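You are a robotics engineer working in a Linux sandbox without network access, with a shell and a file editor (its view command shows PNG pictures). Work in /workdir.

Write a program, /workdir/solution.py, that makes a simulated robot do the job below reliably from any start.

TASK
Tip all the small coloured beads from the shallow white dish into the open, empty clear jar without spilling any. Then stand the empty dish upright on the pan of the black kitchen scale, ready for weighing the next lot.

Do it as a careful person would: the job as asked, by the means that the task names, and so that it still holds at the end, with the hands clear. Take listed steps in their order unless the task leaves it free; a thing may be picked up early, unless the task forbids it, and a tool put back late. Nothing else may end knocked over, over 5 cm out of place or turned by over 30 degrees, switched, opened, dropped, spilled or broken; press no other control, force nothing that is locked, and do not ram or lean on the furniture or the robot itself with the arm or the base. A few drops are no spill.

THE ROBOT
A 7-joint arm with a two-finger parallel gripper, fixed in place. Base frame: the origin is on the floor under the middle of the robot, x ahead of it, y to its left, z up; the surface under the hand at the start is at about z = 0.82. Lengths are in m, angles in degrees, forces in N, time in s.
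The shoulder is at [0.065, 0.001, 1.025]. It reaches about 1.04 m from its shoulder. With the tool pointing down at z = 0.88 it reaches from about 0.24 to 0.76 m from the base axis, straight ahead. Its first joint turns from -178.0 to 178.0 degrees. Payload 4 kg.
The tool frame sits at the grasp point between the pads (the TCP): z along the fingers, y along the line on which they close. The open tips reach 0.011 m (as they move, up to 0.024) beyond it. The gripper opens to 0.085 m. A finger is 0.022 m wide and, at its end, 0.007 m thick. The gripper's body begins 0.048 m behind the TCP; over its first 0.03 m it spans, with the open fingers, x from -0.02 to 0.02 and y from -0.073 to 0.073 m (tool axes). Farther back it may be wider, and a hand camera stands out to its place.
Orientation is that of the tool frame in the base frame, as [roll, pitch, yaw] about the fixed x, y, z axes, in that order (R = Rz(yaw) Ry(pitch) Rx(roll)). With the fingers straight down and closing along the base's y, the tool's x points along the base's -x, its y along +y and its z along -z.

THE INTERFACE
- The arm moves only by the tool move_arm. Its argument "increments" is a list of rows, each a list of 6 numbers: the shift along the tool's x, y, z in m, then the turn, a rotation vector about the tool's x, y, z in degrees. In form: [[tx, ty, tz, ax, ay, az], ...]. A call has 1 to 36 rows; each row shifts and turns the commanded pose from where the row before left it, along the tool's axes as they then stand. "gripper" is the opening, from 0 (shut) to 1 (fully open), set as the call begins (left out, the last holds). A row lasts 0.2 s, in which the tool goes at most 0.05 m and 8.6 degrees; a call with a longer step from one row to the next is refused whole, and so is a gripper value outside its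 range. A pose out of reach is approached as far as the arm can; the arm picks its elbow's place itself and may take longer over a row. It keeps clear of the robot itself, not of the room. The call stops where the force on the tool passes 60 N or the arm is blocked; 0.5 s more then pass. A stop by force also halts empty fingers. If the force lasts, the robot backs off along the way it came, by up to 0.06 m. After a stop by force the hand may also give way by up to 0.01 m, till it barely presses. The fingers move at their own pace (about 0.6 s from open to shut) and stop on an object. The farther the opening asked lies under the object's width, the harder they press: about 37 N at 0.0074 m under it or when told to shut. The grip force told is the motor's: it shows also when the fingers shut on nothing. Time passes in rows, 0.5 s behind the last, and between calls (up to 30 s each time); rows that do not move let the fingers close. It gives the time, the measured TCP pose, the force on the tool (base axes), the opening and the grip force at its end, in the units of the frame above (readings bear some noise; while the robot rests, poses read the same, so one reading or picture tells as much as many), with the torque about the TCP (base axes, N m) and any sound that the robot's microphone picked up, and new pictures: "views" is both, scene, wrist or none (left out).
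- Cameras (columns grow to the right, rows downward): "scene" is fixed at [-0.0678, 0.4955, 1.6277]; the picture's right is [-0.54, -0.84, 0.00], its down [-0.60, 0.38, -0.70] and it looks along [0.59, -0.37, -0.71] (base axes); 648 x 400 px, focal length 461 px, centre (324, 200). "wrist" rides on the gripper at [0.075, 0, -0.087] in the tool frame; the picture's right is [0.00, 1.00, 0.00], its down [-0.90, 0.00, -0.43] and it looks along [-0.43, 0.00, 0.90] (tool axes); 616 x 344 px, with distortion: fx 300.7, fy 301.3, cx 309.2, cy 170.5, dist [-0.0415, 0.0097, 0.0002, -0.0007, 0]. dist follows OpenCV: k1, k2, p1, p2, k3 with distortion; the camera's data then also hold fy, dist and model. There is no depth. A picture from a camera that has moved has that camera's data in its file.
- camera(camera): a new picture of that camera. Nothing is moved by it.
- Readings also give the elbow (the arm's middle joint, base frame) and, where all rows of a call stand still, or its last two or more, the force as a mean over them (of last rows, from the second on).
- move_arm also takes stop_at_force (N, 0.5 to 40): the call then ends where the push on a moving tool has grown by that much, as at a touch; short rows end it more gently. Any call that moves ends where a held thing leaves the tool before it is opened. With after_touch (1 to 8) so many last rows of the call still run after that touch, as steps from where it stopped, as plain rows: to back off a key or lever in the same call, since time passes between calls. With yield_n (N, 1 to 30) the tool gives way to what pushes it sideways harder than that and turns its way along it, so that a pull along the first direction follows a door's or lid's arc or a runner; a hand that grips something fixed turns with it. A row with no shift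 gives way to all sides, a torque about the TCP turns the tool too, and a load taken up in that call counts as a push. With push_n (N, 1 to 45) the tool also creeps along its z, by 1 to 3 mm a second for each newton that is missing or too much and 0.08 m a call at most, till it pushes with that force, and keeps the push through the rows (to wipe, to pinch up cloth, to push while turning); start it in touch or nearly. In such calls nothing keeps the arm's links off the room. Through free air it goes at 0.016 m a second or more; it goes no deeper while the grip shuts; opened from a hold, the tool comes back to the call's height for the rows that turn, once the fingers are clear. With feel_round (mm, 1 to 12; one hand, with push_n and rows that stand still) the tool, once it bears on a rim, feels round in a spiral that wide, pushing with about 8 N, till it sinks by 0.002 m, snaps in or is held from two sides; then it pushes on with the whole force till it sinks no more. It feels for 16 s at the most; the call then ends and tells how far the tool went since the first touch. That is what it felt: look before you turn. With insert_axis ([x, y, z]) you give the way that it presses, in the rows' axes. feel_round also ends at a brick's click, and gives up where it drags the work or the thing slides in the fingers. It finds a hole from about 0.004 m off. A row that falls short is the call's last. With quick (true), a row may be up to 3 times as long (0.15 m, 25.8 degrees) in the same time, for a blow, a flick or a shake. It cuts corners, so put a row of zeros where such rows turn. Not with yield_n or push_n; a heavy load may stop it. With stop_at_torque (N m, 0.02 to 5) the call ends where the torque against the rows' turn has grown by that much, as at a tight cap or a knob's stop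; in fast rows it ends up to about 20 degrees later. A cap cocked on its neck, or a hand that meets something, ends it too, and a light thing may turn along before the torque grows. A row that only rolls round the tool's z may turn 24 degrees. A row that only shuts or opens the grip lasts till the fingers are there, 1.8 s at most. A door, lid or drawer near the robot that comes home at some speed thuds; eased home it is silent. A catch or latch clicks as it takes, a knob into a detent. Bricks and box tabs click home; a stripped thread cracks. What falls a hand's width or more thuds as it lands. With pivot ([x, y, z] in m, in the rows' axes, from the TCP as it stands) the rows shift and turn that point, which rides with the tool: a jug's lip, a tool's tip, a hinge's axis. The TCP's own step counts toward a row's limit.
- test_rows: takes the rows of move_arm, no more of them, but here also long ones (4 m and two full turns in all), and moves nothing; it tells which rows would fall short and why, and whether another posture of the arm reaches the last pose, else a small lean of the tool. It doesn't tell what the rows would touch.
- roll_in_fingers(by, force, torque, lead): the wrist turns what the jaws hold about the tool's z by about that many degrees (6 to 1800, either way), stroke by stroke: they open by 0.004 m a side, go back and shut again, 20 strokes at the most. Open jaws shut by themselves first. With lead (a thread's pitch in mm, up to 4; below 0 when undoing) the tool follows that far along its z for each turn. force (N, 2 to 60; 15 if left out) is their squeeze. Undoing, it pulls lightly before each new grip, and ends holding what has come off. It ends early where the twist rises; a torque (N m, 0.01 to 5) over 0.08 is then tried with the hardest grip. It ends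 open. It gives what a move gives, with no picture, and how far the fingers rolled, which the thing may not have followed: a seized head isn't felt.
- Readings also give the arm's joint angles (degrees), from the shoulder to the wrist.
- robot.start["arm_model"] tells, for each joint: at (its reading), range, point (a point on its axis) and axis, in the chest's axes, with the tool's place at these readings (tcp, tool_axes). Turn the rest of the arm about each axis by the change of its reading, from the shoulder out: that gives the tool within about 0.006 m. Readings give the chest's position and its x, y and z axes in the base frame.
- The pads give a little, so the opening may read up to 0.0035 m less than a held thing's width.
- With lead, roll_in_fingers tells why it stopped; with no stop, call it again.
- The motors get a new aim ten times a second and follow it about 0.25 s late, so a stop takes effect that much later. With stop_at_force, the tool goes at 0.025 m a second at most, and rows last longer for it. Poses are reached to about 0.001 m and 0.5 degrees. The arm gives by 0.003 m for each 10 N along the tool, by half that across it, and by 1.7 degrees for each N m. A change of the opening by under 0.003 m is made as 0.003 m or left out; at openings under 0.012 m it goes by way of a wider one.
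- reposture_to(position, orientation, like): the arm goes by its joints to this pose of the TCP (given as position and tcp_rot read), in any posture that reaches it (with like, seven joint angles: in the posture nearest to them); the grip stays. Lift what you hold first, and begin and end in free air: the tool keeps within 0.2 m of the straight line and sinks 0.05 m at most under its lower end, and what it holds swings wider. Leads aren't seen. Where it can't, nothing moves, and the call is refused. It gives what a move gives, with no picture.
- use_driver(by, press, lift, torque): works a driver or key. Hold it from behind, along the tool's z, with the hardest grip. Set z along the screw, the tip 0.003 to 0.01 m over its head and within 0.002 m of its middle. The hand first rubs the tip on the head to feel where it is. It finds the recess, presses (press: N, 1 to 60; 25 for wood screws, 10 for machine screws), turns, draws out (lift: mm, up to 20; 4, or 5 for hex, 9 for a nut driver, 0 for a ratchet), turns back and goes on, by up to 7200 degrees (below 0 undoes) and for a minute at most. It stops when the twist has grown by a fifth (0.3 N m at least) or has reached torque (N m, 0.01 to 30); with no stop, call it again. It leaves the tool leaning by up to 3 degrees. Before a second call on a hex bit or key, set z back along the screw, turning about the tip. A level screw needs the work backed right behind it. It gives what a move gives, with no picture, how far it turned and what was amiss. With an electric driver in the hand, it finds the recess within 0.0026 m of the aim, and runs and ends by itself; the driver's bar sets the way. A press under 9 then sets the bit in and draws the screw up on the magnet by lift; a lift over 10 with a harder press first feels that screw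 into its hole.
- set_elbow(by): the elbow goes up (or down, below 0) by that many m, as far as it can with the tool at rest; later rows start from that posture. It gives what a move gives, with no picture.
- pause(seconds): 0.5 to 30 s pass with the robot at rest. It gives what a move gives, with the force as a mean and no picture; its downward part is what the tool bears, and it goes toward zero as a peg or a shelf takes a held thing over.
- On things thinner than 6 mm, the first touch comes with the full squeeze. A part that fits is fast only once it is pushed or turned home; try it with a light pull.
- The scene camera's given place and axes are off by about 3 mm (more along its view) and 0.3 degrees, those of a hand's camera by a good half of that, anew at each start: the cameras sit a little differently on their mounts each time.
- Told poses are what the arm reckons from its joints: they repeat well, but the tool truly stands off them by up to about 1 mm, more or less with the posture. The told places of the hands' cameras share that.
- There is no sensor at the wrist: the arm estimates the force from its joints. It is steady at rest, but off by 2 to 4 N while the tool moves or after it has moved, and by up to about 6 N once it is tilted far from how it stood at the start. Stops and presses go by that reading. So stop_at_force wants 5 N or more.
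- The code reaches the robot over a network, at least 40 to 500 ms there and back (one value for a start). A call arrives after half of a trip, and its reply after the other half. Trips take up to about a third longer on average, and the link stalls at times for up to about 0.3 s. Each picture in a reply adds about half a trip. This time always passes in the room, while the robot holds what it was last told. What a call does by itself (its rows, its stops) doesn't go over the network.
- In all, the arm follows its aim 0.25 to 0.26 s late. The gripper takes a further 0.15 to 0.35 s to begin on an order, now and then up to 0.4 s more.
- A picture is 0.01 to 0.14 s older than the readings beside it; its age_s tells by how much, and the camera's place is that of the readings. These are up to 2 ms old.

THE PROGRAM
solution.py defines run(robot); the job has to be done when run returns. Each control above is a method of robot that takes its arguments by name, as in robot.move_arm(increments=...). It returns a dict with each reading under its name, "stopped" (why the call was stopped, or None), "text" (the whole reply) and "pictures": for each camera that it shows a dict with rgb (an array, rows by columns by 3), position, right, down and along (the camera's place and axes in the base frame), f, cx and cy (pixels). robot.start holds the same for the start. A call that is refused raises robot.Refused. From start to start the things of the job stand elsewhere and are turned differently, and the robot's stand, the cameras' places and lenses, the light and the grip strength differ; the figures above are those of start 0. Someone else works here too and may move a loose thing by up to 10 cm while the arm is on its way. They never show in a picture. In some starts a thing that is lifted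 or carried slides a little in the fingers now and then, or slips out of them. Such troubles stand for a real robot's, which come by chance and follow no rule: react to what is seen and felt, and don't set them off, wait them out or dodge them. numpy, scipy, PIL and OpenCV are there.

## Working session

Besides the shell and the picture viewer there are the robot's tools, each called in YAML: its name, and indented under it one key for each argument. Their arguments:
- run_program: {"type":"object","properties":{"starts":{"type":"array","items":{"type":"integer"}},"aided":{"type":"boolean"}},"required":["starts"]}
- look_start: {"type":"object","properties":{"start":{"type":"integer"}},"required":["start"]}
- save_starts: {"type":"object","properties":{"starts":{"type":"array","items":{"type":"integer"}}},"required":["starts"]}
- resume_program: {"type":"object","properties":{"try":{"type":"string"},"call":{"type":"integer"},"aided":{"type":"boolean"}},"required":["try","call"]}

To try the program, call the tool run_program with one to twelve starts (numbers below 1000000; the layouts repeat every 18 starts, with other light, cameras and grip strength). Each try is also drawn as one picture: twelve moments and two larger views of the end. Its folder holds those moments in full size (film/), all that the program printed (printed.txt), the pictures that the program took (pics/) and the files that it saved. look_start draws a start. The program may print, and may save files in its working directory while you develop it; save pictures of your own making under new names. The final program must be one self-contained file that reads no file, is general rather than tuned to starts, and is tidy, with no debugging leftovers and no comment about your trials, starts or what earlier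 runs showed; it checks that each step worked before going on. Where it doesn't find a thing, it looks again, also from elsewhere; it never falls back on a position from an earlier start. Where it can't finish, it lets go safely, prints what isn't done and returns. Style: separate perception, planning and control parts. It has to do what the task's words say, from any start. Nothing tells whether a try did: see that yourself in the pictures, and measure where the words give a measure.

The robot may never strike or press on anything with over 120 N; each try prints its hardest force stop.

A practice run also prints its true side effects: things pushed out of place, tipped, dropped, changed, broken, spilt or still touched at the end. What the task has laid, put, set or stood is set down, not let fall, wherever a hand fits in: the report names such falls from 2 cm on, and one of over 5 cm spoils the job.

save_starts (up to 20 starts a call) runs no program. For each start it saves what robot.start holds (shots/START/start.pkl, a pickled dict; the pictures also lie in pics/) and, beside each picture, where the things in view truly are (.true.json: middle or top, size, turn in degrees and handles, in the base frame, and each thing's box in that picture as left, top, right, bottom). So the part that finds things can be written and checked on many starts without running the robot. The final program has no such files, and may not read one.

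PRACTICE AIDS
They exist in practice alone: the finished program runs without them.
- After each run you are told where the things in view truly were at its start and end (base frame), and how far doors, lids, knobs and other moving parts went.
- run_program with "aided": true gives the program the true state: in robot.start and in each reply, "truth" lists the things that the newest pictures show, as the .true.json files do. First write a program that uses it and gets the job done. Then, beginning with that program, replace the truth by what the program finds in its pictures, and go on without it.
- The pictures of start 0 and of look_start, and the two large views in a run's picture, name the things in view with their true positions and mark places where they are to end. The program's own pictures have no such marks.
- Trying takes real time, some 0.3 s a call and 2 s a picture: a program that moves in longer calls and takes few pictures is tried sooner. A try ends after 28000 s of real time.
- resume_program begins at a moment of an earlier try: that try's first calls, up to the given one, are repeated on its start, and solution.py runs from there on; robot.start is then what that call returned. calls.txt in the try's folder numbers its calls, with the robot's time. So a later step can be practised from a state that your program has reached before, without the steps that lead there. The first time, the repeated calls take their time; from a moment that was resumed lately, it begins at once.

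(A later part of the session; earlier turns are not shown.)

```bash
cd /workdir && cat src/c_see.py
```

```text
# ============================================================ perception

class View:
    """A picture, balanced so that the table is about white, with its camera."""

    def __init__(self, picture):
        rgb = cv2.GaussianBlur(picture['rgb'].astype(np.float32), (0, 0), 0.7)
        grey = rgb.mean(2)
        low, high = np.percentile(grey, [70, 95])
        self.rgb = rgb / np.median(rgb[(grey >= low) & (grey <= high)], axis=0)
        self.grey = self.rgb.mean(2)
        self.clear = np.ones(grey.shape, np.float32)
        self.origin = np.array(picture['position'], float)
        self.axes = Rotation.from_matrix([picture['right'], picture['down'], picture['along']]).as_matrix()
        self.focal = np.array([picture['f'], picture.get('fy', picture['f'])])
        self.middle = np.array([picture['cx'], picture['cy']]) - 0.5
        self.dist = np.array(picture.get('dist', np.zeros(5)), float)

    def project(self, points):
        """Pixels of base-frame points; points behind the camera land far outside."""
        local = (np.asarray(points) - self.origin) @ self.axes.T
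        flat = np.clip(local[..., :2] / np.maximum(local[..., 2:], 1e-4), -2.5, 2.5)
        x, y = flat[..., 0], flat[..., 1]
        k1, k2, p1, p2, k3 = self.dist
        r2 = x * x + y * y
        gain = 1 + r2 * (k1 + r2 * (k2 + r2 * k3))
        bent = np.stack([x * gain + 2 * p1 * x * y + p2 * (r2 + 2 * x * x),
                         y * gain + p1 * (r2 + 2 * y * y) + 2 * p2 * x * y], -1)
        return bent * self.focal + self.middle

    def steepness(self, point):
        """The angle under the horizon at which the camera sees a point."""
        return np.degrees(np.arcsin(unit(self.origin - point)[2]))

    @staticmethod
    def read(image, pixels):
        """The image's values at the pixels; zero outside."""
        return ndimage.map_coordinates(image, [pixels[..., 1], pixels[..., 0]], order=1)

    def shows(self, pixels):
        return self.read(self.clear, pixels) > 0.99

    def hull(self, points):
        """Mask of the convex shape that the points span."""
        mask = np.zeros(self.grey.shape, np.uint8)
        cv2.fillConvexPoly(mask, cv2.convexHull(np.round(self.project(points)).astype(np.int32)), 1)
        return mask > 0

    def hide(self, points):
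        self.clear[self.hull(points)] = 0

    def hide_ball(self, centre, radius):
        self.hide(centre + radius * spokes(12) @ self.axes)

    def hide_post(self, place, radius, height):
        self.hide(np.concatenate([at_height(place, z) + radius * spokes(24) for z in (0, height)]))

    def hide_fingers(self, tool, opening):
        tip = 0.025 - 0.013 * (opening / MAX_OPENING) ** 2
        for side in (-1, 1):
            for half, corners in ((0.012, [(-0.001, 0), (0.009, 0), (-0.001, -0.045), (0.012, -0.045)]),
                                  (0.014, [(0.005, -0.014), (0.015, -0.020), (0.020, -0.050), (0.005, -0.050)]),
                                  (0.018, [(0.003, -0.040), (0.022, -0.038), (0.050, -0.085), (0.003, -0.085)])):
                self.hide(carried(tool, [[x, side * (opening / 2 + y), tip + z]
                                         for x in (-half, half) for y, z in corners]))

    def tint(self, weights):
        """A colour difference (weights of red, green, blue), freed of the brightness."""
        return self.rgb @ np.float32(weights) / (self.grey + 0.15)

    def blueness(self):
        """Positive for the ring's blue alone: zero for grey, teal and violet."""
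        return 2.4 * np.maximum(np.minimum(self.tint((0, -1, 1)), self.tint((-1, 1, 0))), 0)


class Raster:
    """A square of points in a horizontal plane; rows go with x, columns with y."""

    def __init__(self, centre, half, step, height):
        self.step = step
        ticks = np.arange(-round(half / step), round(half / step) + 1) * step
        x, y = np.meshgrid(centre[0] + ticks, centre[1] + ticks, indexing='ij')
        self.points = np.stack([x, y, np.full_like(x, TABLE_Z + height)], -1)
        self.reachable = (np.hypot(x, y) > 0.28) & (np.hypot(x, y) < 1.0)

    def sample(self, view, image):
        """The image as it lies on the plane, and where the view shows it."""
        pixels = view.project(self.points)
        return view.read(image, pixels), view.shows(pixels)

    def moved(self, array, by):
        """The array's values at that offset from each point."""
        i, j = np.round(np.asarray(by[:2]) / self.step)
        return cv2.warpAffine(np.asarray(array, np.float32), np.float32([[1, 0, -j], [0, 1, -i]]),
                              array.shape[::-1], flags=cv2.INTER_NEAREST)

    def best(self, score):
        """Place (x, y) and value of the highest score."""
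        index = np.unravel_index(np.argmax(np.where(self.reachable, score, -np.inf)), score.shape)
        return self.points[index][:2], float(score[index])


def tangents_and_normals(pixels):
    """Unit vectors along a closed curve in a picture, and outward from it."""
    along = unit(np.roll(pixels, -1, 0) - np.roll(pixels, 1, 0))
    normals = along[:, ::-1] * [1, -1]
    return along, normals * np.sign(np.sum(normals * (pixels - pixels.mean(0))))


def trace_circle(view, centre, radius, reach, response):
    """Looks across a circle's picture for the peak of a response.

    Gives the spokes for which it found one, the peaks' pixels, the picture's
    outward normals there and the peaks' heights.
    """
    out = spokes(90)
    pixels = view.project(centre + out * radius)
    along, normals = tangents_and_normals(pixels)
    offsets = np.arange(-reach - 2, reach + 2.01, 0.25)
    across = pixels[:, None] + offsets[:, None] * normals[:, None]
    values = response(across, normals, along)
    peak = np.argmax(values[:, 8:-8], 1) + 8
    rows = np.arange(len(out))
    seen = view.shows(across).all(1)
    return out[seen], across[rows, peak][seen], normals[seen], values[rows, peak][seen]


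def edge_response(view):
    """Response to a step in brightness, either way."""
    image = np.log(view.grey + 0.1)

    def response(across, normals, along):
        profile = np.mean([view.read(image, across + k * along[:, None]) for k in (-2, -1, 0, 1, 2)], 0)
        return np.abs(ndimage.gaussian_filter1d(profile, 2.5, axis=1, order=1, mode='nearest')) * 4
    return response


def band_response(view, width):
    """Response to the middle of a blue band about that many pixels wide."""
    image = np.minimum(view.blueness(), 0.5)

    def response(across, normals, along):
        def blue(offset):
            profile = view.read(image, across + offset * normals[:, None])
            return ndimage.gaussian_filter1d(profile, 1.3 * width, axis=1, mode='nearest')
        return blue(0) - np.maximum(blue(-1.5 * width), blue(1.5 * width))
    return response


def fit_circle(view, centre, radius, spread, response, floor, reaches):
    """Fits a level circle to the picture. The spread tells how far its x, y, z and radius may be off.

    Gives its middle and the part of the whole circle that the picture bears out.
    """
    start = values = np.r_[centre, radius]
    for reach in reaches:
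        out, pixels, normals, strength = trace_circle(view, values[:3], values[3], reach, response)
        weight = np.sqrt(np.clip(strength / floor - 1, 0, 1))
        if np.count_nonzero(weight) < 12:
            return values[:3], 0.0

        def misses(trial):
            return np.sum((view.project(trial[:3] + out * trial[3]) - pixels) * normals, 1)

        values = least_squares(lambda trial: np.r_[weight * misses(trial), (trial - start) / spread],
                               values, loss='soft_l1', f_scale=0.7, x_scale=spread).x
    return values[:3], np.count_nonzero((weight > 0) & (np.abs(misses(values)) < 1.5)) / 90


def find_jar(view, near, half):
    """The open jar (x, y, and how much higher it seems than it should), by the blue ring round its neck, or None."""
    raster = Raster(near, half + 0.04, 0.0015, RING_HEIGHT)
    blue, shown = raster.sample(view, view.blueness())
    score, cover = np.zeros((2, *blue.shape), np.float32)
    for out in spokes(32):
        inside, on, outside = (raster.moved(blue, out * (RING_RADIUS + d)) for d in (-0.009, 0, 0.009))
        beside = np.maximum(inside, outside)
        counts = raster.moved(shown, out * RING_RADIUS) * (beside < 0.25) / 32
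        score += counts * np.clip((on - beside) / 0.15, 0, 1)
        cover += counts
    centre, value = raster.best(score / np.maximum(cover, 0.6))
    if value < 0.55:
        return None
    width = 0.004 * view.focal[0] / np.linalg.norm(at_height(centre, RING_HEIGHT) - view.origin) + 0.5
    centre, support = fit_circle(view, at_height(centre, RING_HEIGHT), RING_RADIUS, (0.01, 0.01, 0.003, 0.00001),
                                 band_response(view, width), 0.05, (4, 3))
    return centre - at_height((0, 0), RING_HEIGHT) if support > 0.3 else None


def find_dish(view, near, half, height=DISH_HEIGHT):
    """The upright dish (x, y), by its round rim at that height, or None."""
    raster = Raster(near, half + 0.07, 0.002, height)
    grey, shown = raster.sample(view, np.log(view.grey + 0.1))
    shown = ndimage.binary_erosion(shown, iterations=3)
    crisp = grey - ndimage.gaussian_filter(grey, 2.0)   # shadows have soft edges
    slope = [ndimage.gaussian_filter(crisp, 0.8, order=order) * shown for order in ((1, 0), (0, 1))]
    score, cover = np.zeros((2, *grey.shape), np.float32)
    for out in spokes(48):
        radial = np.abs(out[0] * slope[0] + out[1] * slope[1])
        round_about = np.abs(out[0] * slope[1] - out[1] * slope[0])
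        edge = np.clip((radial - 2 * round_about) / 0.008, -0.5, 1) + 0.5 * np.minimum(radial, 0.3)
        score += raster.moved(edge, out * (DISH_RADIUS - 0.0005)) / 48
        cover += raster.moved(shown, out * (DISH_RADIUS - 0.0005)) / 48
    centre, value = raster.best(score / np.maximum(cover, 0.75))
    if value < 0.62:
        return None
    centre, support = fit_circle(view, at_height(centre, height), DISH_RADIUS, (0.01, 0.01, 0.00001, 0.0005),
                                 edge_response(view), 0.008, (4, 3, 2))
    return centre[:2] if support > 0.35 else None


def find_seat(view, tool, side, last):
    """How the held dish sits between the pads, by its outline, or None if it is not seen there.

    Many seats are tried. The best lies on crisp edges, near the planned seat and, if it can, at the last one.
    """
    def outline(seat):
        dish = tool @ np.linalg.inv(wall_grip(side, seat))
        return view.project(carried(dish, spokes(120) * (DISH_RADIUS + 0.0004) + 0.001 * UP))

    random, seat, image = np.random.default_rng(0), last, np.log(view.grey + 0.1)
    offsets = np.arange(-40, 40.1, 0.5)
    for width in (1.0, 0.3):
        pixels = outline(seat)
        along, normals = tangents_and_normals(pixels)
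        across = pixels[:, None] + offsets[:, None] * normals[:, None]
        profile = np.mean([view.read(image, across + k * along[:, None]) for k in range(-3, 4)], 0)
        sharp, soft = (ndimage.gaussian_filter1d(profile, sigma, order=1, mode='nearest') for sigma in (1.6, 6))
        edge = np.abs(ndimage.gaussian_filter1d(sharp - soft, 0.7, axis=0, mode='wrap'))
        shown = ndimage.minimum_filter1d(view.shows(across), 13)
        used = shown[:, np.abs(offsets) < 10].any(1)
        evidence = (np.minimum(np.log1p((edge / (2 * np.median(edge[shown]) + 1e-9)) ** 2), 5) * shown)[used]
        slopes = np.sum((outline(seat + 0.1 * np.diag(SLIDE_SPREAD)) - pixels) * normals, 2)[:, used] / 0.1
        mean, spread = np.zeros(5), width * np.eye(5)
        for count in (30000, 4000, 4000, 2000):
            steps = np.vstack([np.zeros(5), mean + random.standard_normal((count, 5)) @ spread])
            cells = np.clip(np.round((steps @ slopes - offsets[0]) / 0.5).astype(int), 0, len(offsets) - 1)
            fit, seats = evidence[np.arange(len(evidence)), cells], seat + steps * SLIDE_SPREAD
            merit = (fit.sum(1) - 5 * np.sum(((seats - SEAT) / SEAT_SPREAD) ** 2, 1)
                     - 8 * np.log1p(2 * np.sum(((seats - last) / SLIDE_SPREAD) ** 2, 1)))
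            best = np.argsort(-merit)[:40]
            mean, spread = steps[best[0]], 0.7 * np.linalg.cholesky(np.cov(steps[best].T) + 1e-4 * np.eye(5)).T
        seat = seats[best[0]]
    return seat if fit[best[0]].mean() > 1.5 else None


def regripped(grip, seat):
    """The grip for that seat, with the dish's frame turned as little as may be."""
    before, now = np.linalg.inv(grip), np.linalg.inv(wall_grip(side_of(grip), seat))
    swing = Rotation.align_vectors([now[:3, 2]], [before[:3, 2]])[0].as_matrix()
    return np.linalg.inv(pose(swing @ before[:3, :3], now[:3, 3]))


def bead_mask(view, dish):
    """The pixels of the beads inside the dish (given by its frame), by their colours and the creases round them."""
    inside, well_inside = (view.hull(carried(dish, spokes(48) * (DISH_RADIUS - margin))) & (view.clear > 0)
                           for margin in (0.0015, 0.004))
    if not inside.any():
        return inside
    size = 2 * BEAD_RADIUS * view.focal[0] / np.linalg.norm(dish[:3, 3] - view.origin)
    colour = np.log(cv2.GaussianBlur(view.rgb, (0, 0), 0.8) + 0.02)
    colour -= colour.mean(2, keepdims=True)
    coloured = (np.linalg.norm(colour - np.median(colour[inside], 0), axis=2) > 0.13) & inside
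    patches = ndimage.label(ndimage.binary_opening(coloured, iterations=2))[0]
    coloured = (patches > 0) & (np.bincount(patches.ravel())[patches] > 0.2 * size ** 2)
    disc = cv2.getStructuringElement(cv2.MORPH_ELLIPSE, (int(1.2 * size) | 1,) * 2)
    creases = (view.grey < 0.72 * cv2.morphologyEx(view.grey, cv2.MORPH_CLOSE, disc)) & well_inside
    beads = ndimage.binary_propagation(coloured, mask=coloured | creases)
    return cv2.morphologyEx(np.uint8(beads), cv2.MORPH_CLOSE, disc) > 0


def find_beads(view, dish):
    """Evenly spaced points (in the dish's frame) that cover the beads in the dish; none if it looks empty."""
    bed, ticks = np.array(BEAD_BED), np.arange(-0.07, 0.07, 0.0007)
    arcs = np.r_[0, np.cumsum(np.linalg.norm(np.diff(bed, axis=0), axis=1))]
    flat = np.stack(np.meshgrid(ticks, ticks), -1).reshape(-1, 2) + 1e-6
    flat = flat[np.linalg.norm(flat, axis=1) < arcs[-1]]
    radius, depth = (np.interp(np.linalg.norm(flat, axis=1), arcs, column) for column in bed.T)
    points = np.c_[unit(flat) * radius[:, None], -depth]
    return points[view.read(np.float32(bead_mask(view, dish)), view.project(carried(dish, points))) > 0.5]


def heap_heading(beads):
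    """The heading of the long axis of the heap, toward its blunt end, or None for a few beads."""
    if len(beads) < 600:
        return None
    points = beads[:, :2] - beads[:, :2].mean(0)
    axis = np.linalg.eigh(np.cov(points.T))[1][:, 1]
    return heading_of(-axis if np.sum((points @ axis) ** 3) > 0 else axis)


def heap_span(beads):
    """The heap's width across the way of the pour, and how far its middle lies to the left of the lip."""
    right, left = np.percentile(beads[:, 1], [3, 97]) if len(beads) else (0.0, 0.0)
    return left - right, (left + right) / 2


def find_stray(view, near, half):
    """A bead (x, y) that lies on the bare table, as a small spot darker in some colour than all round it, or None."""
    raster, score = Raster(near, half, 0.0015, BEAD_RADIUS / 2), 0
    around = 2.2 * BEAD_RADIUS * spokes(12)
    for channel in cv2.split(view.rgb):
        plane, shown = raster.sample(view, channel)
        plane, shown = ndimage.gaussian_filter(plane, 1.0), ndimage.binary_erosion(shown, iterations=2)
        ring = np.ma.array([raster.moved(plane, by) for by in around],
                           mask=[raster.moved(shown, by) == 0 for by in around])
        score = np.maximum(score, (ring.min(0) - ring.ptp(0) - plane).filled(0) * shown * (ring.count(0) > 7))
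    centre, value = raster.best(score)
    return centre if value > 0.07 else None


def scale_template(heading, step):
    """Weights for darkness about the pan's middle: the scale's top is dark, its display and surroundings are not."""
    ticks = np.arange(-round(0.18 / step), round(0.18 / step) + 1) * step
    x, y = np.meshgrid(ticks, ticks, indexing='ij')
    c, s, _ = level(heading)
    along, across, corner = c * x + s * y + PAN_OFFSET, c * y - s * x, 0.02
    over = np.stack([np.abs(along) - SCALE_HALF[0] + corner, np.abs(across) - SCALE_HALF[1] + corner])
    outside = np.linalg.norm(np.maximum(over, 0), axis=0) + np.minimum(over.max(0), 0) - corner
    weights = np.where(outside < 0, 1.0, -1.0) * np.minimum(np.abs(outside) / step, 1) * (outside < 0.03)
    weights[(np.abs(along + 0.085) < 0.012) & (np.abs(across) < 0.028)] = -3
    return np.float32(weights / np.abs(weights).sum())


def find_scale(view, near, half):
    """The middle (x, y) of the scale's pan, or None. Of places that fit a part view alike, the near one wins."""
    display = ndimage.binary_closing((view.tint((-1, 2, -1)) > 0.07) & (view.grey > 0.33), iterations=5)
    floor = view.tint((1, 0, -1)) > 0.18
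    dark = np.where(display | floor, -1, np.clip((0.42 - view.grey) / 0.08, -1, 1))
    centre, headings = near, np.arange(0, 360, 10)
    for step, reach in ((0.005, half), (0.002, 0.015)):
        raster = Raster(centre, reach + 0.18, step, SCALE_HEIGHT)
        evidence, shown = np.float32(raster.sample(view, dark))
        pull = 0.06 * np.exp(-np.sum((raster.points[..., :2] - near) ** 2, -1) / 0.02 ** 2)

        def fit(heading):
            weights = scale_template(heading, step)
            score, cover = (cv2.filter2D(image, -1, kernel, borderType=cv2.BORDER_CONSTANT)
                            for image, kernel in ((evidence * shown, weights), (shown, np.abs(weights))))
            return *raster.best(score / np.maximum(cover, 0.35) + pull + 0.1 * cover), heading

        centre, value, heading = max(map(fit, headings), key=lambda found: found[1])
        headings = heading + np.arange(-6, 6.1, 1.5)
    return centre if value > 0.8 else None


def find_shut_jar(view, near, half):
    """The shut jar (x, y), by its pink lid, or None."""
    raster = Raster(near, half, 0.003, SHUT_JAR_HEIGHT - 0.004)
    pink, shown = raster.sample(view, np.minimum(view.tint((1, -1, 0)) - 0.45, view.tint((0, -1, 1)) - 0.1))
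    evidence = np.float32(np.where(pink > 0, 1, -0.5) * shown)
    size = 2 * round(LID_RADIUS / raster.step) + 1
    disc = np.float32(cv2.getStructuringElement(cv2.MORPH_ELLIPSE, (size, size)))
    centre, value = raster.best(cv2.GaussianBlur(cv2.filter2D(evidence, -1, disc / disc.sum()), (0, 0), 1))
    return centre if value > 0.25 else None


def find_bottle(views, near, half):
    """The spray bottle (x, y), as the upright line through its teal label and neck, or None."""
    score = 0
    for view in views:
        teal = (view.tint((-1, 1, 0)) > 0.35) & (np.abs(view.tint((0, 1, -1))) < 0.22)
        teal = cv2.morphologyEx(np.float32(teal), cv2.MORPH_OPEN, np.ones((2, 2)))
        for height in (0.04, 0.06, 0.08, 0.10, 0.12, 0.20, 0.22, 0.24):
            raster = Raster(near, half, 0.004, height)
            there, shown = raster.sample(view, teal)
            score = score + np.minimum(ndimage.uniform_filter(there * shown, 12) / 0.15, 1)
    centre, value = raster.best(ndimage.gaussian_filter(score, 2))
    return centre if value > 2 else None


def find_walls(views, things):
    """The walls (outward normal, offset), by the table's back edge and right end, along which they run."""
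    middle = np.mean(things, 0)
    raster = Raster(middle, 0.7, 0.004, 0.0)
    slopes = []
    for view in views:
        grey, shown = raster.sample(view, np.log(view.grey + 0.1))
        shown = ndimage.binary_erosion(shown & (ndimage.maximum_filter(grey, 7) > np.log(0.7)), iterations=3)
        slope = np.stack([ndimage.gaussian_filter(grey, 1.2, order=order) for order in ((1, 0), (0, 1))], -1)
        keep = shown & (np.linalg.norm(slope, axis=-1) > 0.008)
        slopes.append((raster.points[keep][:, :2], unit(slope[keep])))
    points, brighter = (np.concatenate(part) for part in zip(*slopes))

    def strongest(heading):
        normal, along = level(heading)[:2], level(heading + 90)[:2]
        beyond, span = max(np.dot(things, normal)) + 0.02, np.dot(things, along)
        beside = (points @ along > span.min() - 0.12) & (points @ along < span.max() + 0.12)
        offsets = points[beside & (brighter @ normal < -0.96)] @ normal
        votes, edges = np.histogram(offsets, beyond + np.arange(0, 0.5, 0.004))
        votes = ndimage.uniform_filter1d(votes.astype(float), 3)
        first = int(np.argmax(votes >= 0.7 * votes.max()))
        offset = edges[first] + 0.004 if votes.max() > 25 else beyond + 0.12
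        return votes.max(), heading, (normal, offset)

    _, heading, back = max((strongest(h) for h in heading_of(middle) + np.arange(-60, 61)), key=lambda e: e[0])
    return [(back[0], back[1] + WALL_GAP), strongest(heading - 90)[2]]
```

```bash
cd /workdir && cat src/d_plan.py src/e_control.py
```

```text
# ============================================================== planning
#
# A stance is the held dish's x, y, z, heading and tilt. A leg is a function
# from 0..1 to a tool pose. Both may stand for many candidates at once.

BEARINGS = np.arange(95.0, 136.0, 2.0)   # of the fingers, round the rim from the pouring lip
HOVER = 0.012           # of the dish over its place, just after the pinch
CARRY_HEIGHT = 0.185    # of the rim's middle over the table
EASY_REACH = 0.55       # of the carried dish from the robot's axis
CARRY_TILT = 45.0       # the hand is about upright, so that it can turn any way
READY_TILT = 62.0       # the beads have gathered at the wall but cannot leave
FULL_TILT = 146.0
LIP_SETBACK = 0.010     # of the lip from the jar's axis; the beads fall a little ahead of it
LIP_HEIGHTS = ((READY_TILT, 73.0, 85.0), (0.030, 0.012, 0.005))   # over the jar, by tilt
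HEADROOM = 0.038        # of the hand over the table, for the flat things that lie there
CAMERA_IN_TOOL = pose(Rotation.from_euler('YZ', (-25.5, 90), degrees=True).as_matrix(), (0.075, 0, -0.087))


@dataclass
class Room:
    """Where the things (x, y) and the walls were last seen."""
    dish: np.ndarray = None
    heap: float = None      # heading of the blunt end of the beads' heap
    jar: np.ndarray = None
    pan: np.ndarray = None
    shut_jar: np.ndarray = None
    bottle: np.ndarray = None
    walls: list = field(default_factory=list)

    def rim_height(self, spot):
        """Of the dish when it stands there, on the table or on the scale."""
        on_scale = self.pan is not None and np.linalg.norm(spot - self.pan) < 0.10
        return DISH_HEIGHT + SCALE_HEIGHT * on_scale

    def standing(self, spot, heading):
        return stance(at_height(spot, self.rim_height(spot)), heading)

    def crosswise(self, heading):
        """A cost for pouring that way. Only with its blunt end first does the heap stay narrower than the jar."""
        off = 0 * heading if self.heap is None else np.abs(wrapped(heading - self.heap))
        return np.interp(off, (0, 4, 12, 180), (0, 0.1, 1.2, 3))

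    def clearance(self, points, radii=0.0, with_jar=True):
        """Least distance of each row of balls from the walls, the tall things and the robot's stand."""
        posts = [(self.shut_jar, JAR_RADIUS, SHUT_JAR_HEIGHT), (self.bottle, BOTTLE_RADIUS, BOTTLE_HEIGHT),
                 (self.jar if with_jar else None, JAR_RADIUS, JAR_HEIGHT), ROBOT_COLUMN, ROBOT_MAST]
        gaps = [offset - points[..., :2] @ normal for normal, offset in self.walls]
        gaps += [gap_to_post(points, *post) for post in posts if post[0] is not None]
        return (np.min(gaps, 0) - radii).min(-1)


def gap_to_post(points, centre, radius, height):
    beside = np.linalg.norm(points[..., :2] - centre[:2], axis=-1) - radius
    return np.hypot(np.maximum(beside, 0), np.maximum(points[..., 2] - TABLE_Z - height, 0))


def bearing_of(grip):
    return side_of(grip) * heading_of(grip[:3, 3] + 0.01 * grip[:3, 2])


def with_lip(grip, bearing):
    """The same hold, with the dish's frame turned so that its lip lies that far ahead of the fingers."""
    return dish_frame((0, 0, 0), side_of(grip) * (bearing - bearing_of(grip))) @ grip


def backed_off(tool, distance):
    """The tool drawn straight up the wall that it pinches."""
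    slant = np.radians(GRIP_SLANT)
    return tool @ pose(position=distance * np.array([np.sin(slant), 0, -np.cos(slant)]))


def stance(centre, heading, tilt=0.0):
    centre = np.asarray(centre)
    return np.stack(np.broadcast_arrays(centre[..., 0], centre[..., 1], centre[..., 2], heading, tilt), -1)


def stance_of(tool, grip):
    dish = tool @ np.linalg.inv(grip)
    heading = heading_of(dish[..., :3, 1]) - 90
    tilt = np.degrees(np.arctan2(np.sum(dish[..., :3, 2] * level(heading), -1), dish[..., 2, 2]))
    return stance(dish[..., :3, 3], heading, tilt)


def holding(where, grip):
    return dish_frame(where[..., :3], where[..., 3], where[..., 4]) @ grip


def within(reach, spot):
    """The spot's x and y, drawn in toward the robot where they lie beyond that reach."""
    return spot[..., :2] * np.minimum(1, reach / np.linalg.norm(spot[..., :2], axis=-1, keepdims=True))


def waiting_stance(spot, heading):
    """The dish carried toward a spot, as far as the upright hand reaches with ease."""
    return stance(at_height(within(EASY_REACH, spot), CARRY_HEIGHT), heading, CARRY_TILT)


def pouring_stance(jar, heading, tilt, grip, lift=0.0):
    """The dish tipped with its lip close over the jar's mouth, or as high as the hand needs."""
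    lip = at_height(jar, jar[2] + JAR_HEIGHT + lift + np.interp(tilt, *LIP_HEIGHTS)) - LIP_SETBACK * level(heading)
    where = stance(lip - DISH_RADIUS * dish_frame((0, 0, 0), heading, tilt)[..., :3, 0], heading, tilt)
    lowest = (carried(holding(where, grip), ArmModel.HAND[:, :3])[..., 2] - ArmModel.HAND[:, 3]).min(-1)
    where[..., 2] += np.maximum(TABLE_Z + HEADROOM + 0.003 - lowest, 0)
    return where


def straight(a, b):
    return lambda part: blend(a, b, part)


def backward(leg):
    return lambda part: leg(1 - part)


def carrying(a, b, grip):
    return lambda part: holding(a + part * (b - a), grip)


def tipping(jar, heading, tilt_a, tilt_b, grip, lift=0.0):
    return lambda part: holding(pouring_stance(jar, heading, tilt_a + part * (tilt_b - tilt_a), grip, lift), grip)


def approach_legs(grasp):
    """From high over the dish down to the grasp."""
    near = backed_off(grasp, 0.05)
    return straight(shifted(near, 0.10 * UP), near), straight(near, grasp)


def legs_to_jar(start, jar, heading, grip):
    """Tilt the dish first, and turn it on the way to the jar."""
    tilted = waiting_stance(start, start[..., 3])
    return carrying(start, tilted, grip), carrying(tilted, waiting_stance(jar, heading), grip)


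def final_approach(jar, heading, grip, lift=0.0):
    return carrying(waiting_stance(jar, heading), pouring_stance(jar, heading, READY_TILT, grip, lift), grip)


class Trial:
    """Plays legs through on the arm's model for many candidates, and rates them."""

    def __init__(self, model, room, joints, count):
        self.model, self.room = model, room
        self.joints = np.tile(joints, (count, 1))
        self.margin = np.full(count, np.inf)      # to the joints' ends
        self.clearance = np.full(count, np.inf)   # to walls and things
        self.headroom = np.full(count, np.inf)    # over the table
        self.miss = np.zeros(count)
        self.travel = np.zeros(count)
        self.poses = []

    def play(self, leg, steps, grip=None, at_jar=False):
        fingers, (low, high) = len(self.model.FINGERS), self.model.limits.T
        for step in range(1, steps + 1):
            target = np.broadcast_to(leg(step / steps), (len(self.joints), 4, 4))
            joints = self.model.track(self.joints, target)
            self.travel += np.abs(joints - self.joints).max(1)
            self.joints = joints
            self.margin = np.minimum(self.margin, np.minimum(joints - low, high - joints).min(1))
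            distance, angle = gap_between(self.model.forward(joints)[0], target)
            self.miss = np.maximum(self.miss, distance + 0.003 * angle)
            centres, radii = self.model.balls(joints)
            upper_arm = gap_to_post(self.model.upper_arm(joints), *ROBOT_MAST).min(1) - LINK_RADIUS
            self.clearance = np.min([self.clearance, self.room.clearance(centres, radii), upper_arm], 0)
            self.headroom = np.minimum(self.headroom, (centres[..., 2] - radii - TABLE_Z)[:, fingers:].min(1))
            if grip is not None:
                dish = carried(target @ np.linalg.inv(grip), dish_outline())
                self.clearance = np.minimum(self.clearance, self.room.clearance(dish, -0.015, not at_jar))
            self.poses.append(target)
        return self

    def let_go(self, grasp):
        down, close_in = approach_legs(grasp)
        return self.play(backward(close_in), 2).play(backward(down), 2)

    def options(self, choices, cost=0.0):
        """The workable candidates, best first."""
        merit = (np.minimum(self.margin / 20, 1) + 2 * np.minimum(self.clearance / 0.05, 1)
                 - self.travel / 800 - cost)
        works = (self.margin > 3) & (self.clearance > 0.006) & (self.headroom > HEADROOM - 0.012) & (self.miss < 0.006)
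        return [Option(choices[k], merit[k], self.joints[k], [poses[k] for poses in self.poses])
                for k in np.argsort(-merit) if works[k]]


@dataclass
class Option:
    """A workable choice, with the joint angles at its end and the tool's poses on the way."""
    choice: object
    merit: float
    joints: np.ndarray
    route: list


def combinations(*choices):
    return [grid.ravel() for grid in np.meshgrid(*choices, indexing='ij')]


def looking_at(target, distance, swing, steep):
    """The tool pose that aims the hand's camera at the target, that steeply and swung about it."""
    camera = dish_frame(target, heading_of(target) + swing, steep) @ pose(
        [[0, 0, 1], [-1, 0, 0], [0, -1, 0]], (-distance, 0, 0))
    return camera @ np.linalg.inv(CAMERA_IN_TOOL)


def plan_look(model, room, tool, joints, target, distance):
    """Tool poses from which the hand's camera sees the target from above."""
    swing, steep = combinations(np.arange(-90.0, 91.0, 30.0), (90.0, 78.0, 66.0, 54.0))
    goal = looking_at(target, distance, swing, steep)
    trial = Trial(model, room, joints, len(goal)).play(straight(tool, goal), 14)
    return trial.options(goal, (90 - steep) / 60 + np.abs(swing) / 150)


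def lip_cost(room, tool, grip, bearing):
    """The cost of pouring the level dish over the lip at that bearing. A lip far from the hand gives it room."""
    return room.crosswise(stance_of(tool, with_lip(grip, bearing))[..., 3]) + (BEARINGS[-1] - bearing) / 150


def trial_of_grasp(model, room, tool, joints, grip, heading):
    down, close_in = approach_legs(holding(room.standing(room.dish, heading), grip))
    return Trial(model, room, joints, len(heading)).play(straight(tool, down(0.0)), 16).play(down, 2).play(close_in, 2)


def plan_pick(model, room, tool, joints, to_pour):
    """Choices (grip, heading, the lip's heading) for taking the dish, rated with the pour that may follow."""
    options, heading = [], np.arange(-180.0, 180.0, 7.5)
    standing, lifted = room.standing(room.dish, heading), stance(at_height(room.dish, CARRY_HEIGHT), heading)
    for grip in (wall_grip(1), wall_grip(-1)):
        trial = trial_of_grasp(model, room, tool, joints, grip, heading).play(carrying(standing, lifted, grip), 3, grip)
        if not to_pour:
            options += trial.options([(grip, h, None) for h in heading])
            continue
        least = lip_cost(room, holding(lifted, grip)[:, None], grip, BEARINGS).min(1)
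        for option in trial.options(range(len(heading)), least)[:12]:
            for pour in plan_pour(model, room, option.route[-1], option.joints, grip)[:1]:
                options.append(replace(option, choice=(grip, heading[option.choice], pour.choice[1][3]),
                                       merit=option.merit + least[option.choice] + pour.merit))
    return sorted(options, key=lambda option: -option.merit)


def plan_turn(model, room, tool, joints, by):
    """Choices (grip, heading, turn) for turning the dish where it stands: by that angle, else by a part of it."""
    options, (heading, turn) = [], combinations(np.arange(-180.0, 180.0, 7.5), by * np.array([1.0, 0.7, 0.4]))
    before, after = room.standing(room.dish, heading), room.standing(room.dish, heading + turn)
    for grip in (wall_grip(1), wall_grip(-1)):
        trial = trial_of_grasp(model, room, tool, joints, grip, heading).play(carrying(before, after, grip), 10)
        options += trial.let_go(holding(after, grip)).options(
            [(grip, *choice) for choice in zip(heading, turn)], np.abs(by - turn) / 10)
    return sorted(options, key=lambda option: -option.merit)


def plan_pour(model, room, tool, joints, grip):
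    """Choices (grip, starting stance, heading) for the pour. A dish that is tilted already keeps its lip."""
    bearings = {BEARINGS[np.argmin(lip_cost(room, tool, grip, BEARINGS))], np.mean(BEARINGS)}
    if stance_of(tool, grip)[4] > CARRY_TILT / 2:
        bearings = {bearing_of(grip)}
    bearing, turn = combinations(list(bearings), np.arange(-240.0, 241.0, 10.0))
    cost, grip = lip_cost(room, tool, grip, bearing), with_lip(grip, bearing)
    start = stance_of(tool, grip)
    heading = start[:, 3] + turn
    trial = Trial(model, room, joints, len(heading))
    tilt, turn = legs_to_jar(start, room.jar, heading, grip)
    trial.play(tilt, 5, grip).play(turn, 20, grip).play(final_approach(room.jar, heading, grip), 5, grip)
    trial.play(tipping(room.jar, heading, READY_TILT, FULL_TILT, grip), 16, grip, at_jar=True)
    return trial.options(list(zip(grip, start, heading)), cost)


def plan_set_down(model, room, joints, start, grip, spot):
    """Headings at which the held dish can be stood on a spot and the hand drawn away."""
    heading = start[3] + np.arange(-200.0, 201.0, 10.0)
    over, down = stance(at_height(spot, CARRY_HEIGHT), heading), room.standing(spot, heading)
    trial = Trial(model, room, joints, len(heading))
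    trial.play(carrying(start, over, grip), 20, grip).play(carrying(over, down, grip), 3, grip)
    return trial.let_go(holding(down, grip)).options(heading)


# =============================================================== control

# Paces: the most that the tool shifts and turns in one row.
BRISK, STEADY, GENTLE, CREEPING, POURING = (0.04, 7.0), (0.024, 5.0), (0.008, 2.0), (0.002, 1.0), (0.002, 0.5)
MAX_ROWS = 36
STILL = [0.0] * 6


def rows_through(start, poses):
    """The increments that take the tool from the start through the poses."""
    steps = np.linalg.inv(np.array([start, *poses[:-1]])) @ np.array(poses)
    return np.hstack([steps[:, :3, 3], Rotation.from_matrix(steps[:, :3, :3]).as_rotvec(degrees=True)]).tolist()


def paced(start, legs, pace):
    """Poses along the legs, one for each row, in batches that each ease in and out."""
    marks = np.array([start] + [leg(part) for leg in legs for part in np.linspace(0, 1, 25)])
    distance, angle = gap_between(marks[:-1], marks[1:])
    effort = np.cumsum(np.r_[0, np.maximum(distance / pace[0], angle / pace[1]) + 1e-6])
    batches = int(np.ceil(effort[-1] / (MAX_ROWS - 2)))
    rows = np.arange(int(np.ceil(effort[-1] / batches)) + 2)
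    ramp = np.cumsum(np.minimum(np.minimum(rows + 1, rows[::-1] + 1), 3))
    for batch in range(batches):
        index = np.interp((batch + ramp / ramp[-1]) * effort[-1] / batches, effort, np.arange(len(marks)))
        before = np.minimum(index.astype(int), len(marks) - 2)
        yield blend(marks[before], marks[before + 1], (index - before)[:, None])


class Arm:
    """Moves the tool, and keeps the robot's last readings."""

    def __init__(self, robot):
        self.robot, self.model = robot, ArmModel(robot.start)
        self.note(robot.start)

    def note(self, reply, aim=None):
        """Takes in a reply. The next rows count from halfway between the aim and the measured pose."""
        self.tool = pose(Rotation.from_euler('xyz', reply['tcp_rot'], degrees=True).as_matrix(), reply['position'])
        self.joints, self.opening = np.array(reply['joint angles']), reply['opening']
        self.aim = self.tool if aim is None or reply['stopped'] else blend(aim, self.tool, 0.5)

    def move(self, pace, *legs, **options):
        """Follows the legs. With stop_at_force, tells whether a touch ended the move."""
        for poses in paced(self.aim, legs, pace):
            reply = self.robot.move_arm(increments=rows_through(self.aim, poses), **options)
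            self.note(reply, poses[-1])
            if reply['stopped'] and 'stop_at_force' in options:
                return True
            distance, angle = gap_between(self.tool, poses[-1])
            if reply['stopped'] or distance > 0.008 or angle > 3:
                self.aim = self.tool
                raise Trouble(reply['stopped'] or 'the arm fell short of a pose')
        return False

    def go(self, pace, target, **options):
        return self.move(pace, straight(self.aim, target), **options)

    def set_opening(self, opening):
        self.note(self.robot.move_arm(increments=[STILL] * 3, gripper=opening / MAX_OPENING), self.aim)

    def take_posture(self, target, like):
        """Goes to the target in the posture nearest to those joint angles; tells whether it could."""
        try:
            self.note(self.robot.reposture_to(
                position=target[:3, 3].tolist(), like=[float(angle) for angle in like],
                orientation=Rotation.from_matrix(target[:3, :3]).as_euler('xyz', degrees=True).tolist()))
        except self.robot.Refused:
            return False
        return True

    def first_feasible(self, options, purpose):
        """The best option whose route the robot itself finds within its reach."""
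        for option in options[:6]:
            route = option.route[::-1][::1 + len(option.route) // MAX_ROWS][::-1]
            if 'would fall short' not in self.robot.test_rows(increments=rows_through(self.aim, route)):
                return option.choice
        raise Trouble(f'there is no safe way to {purpose}')

    def views(self, cameras='both'):
        """New pictures, by camera, with the robot's own parts masked."""
        reply = self.robot.move_arm(increments=[STILL], views=cameras)
        self.note(reply, self.aim)
        views = {name: View(picture) for name, picture in reply['pictures'].items()}
        views['wrist'].hide_fingers(self.tool, self.opening)
        if 'scene' in views:
            centres, radii = self.model.balls(self.joints[None])
            for centre, radius in zip(centres[0], radii):
                views['scene'].hide_ball(centre, radius + 0.005)
        return views
```

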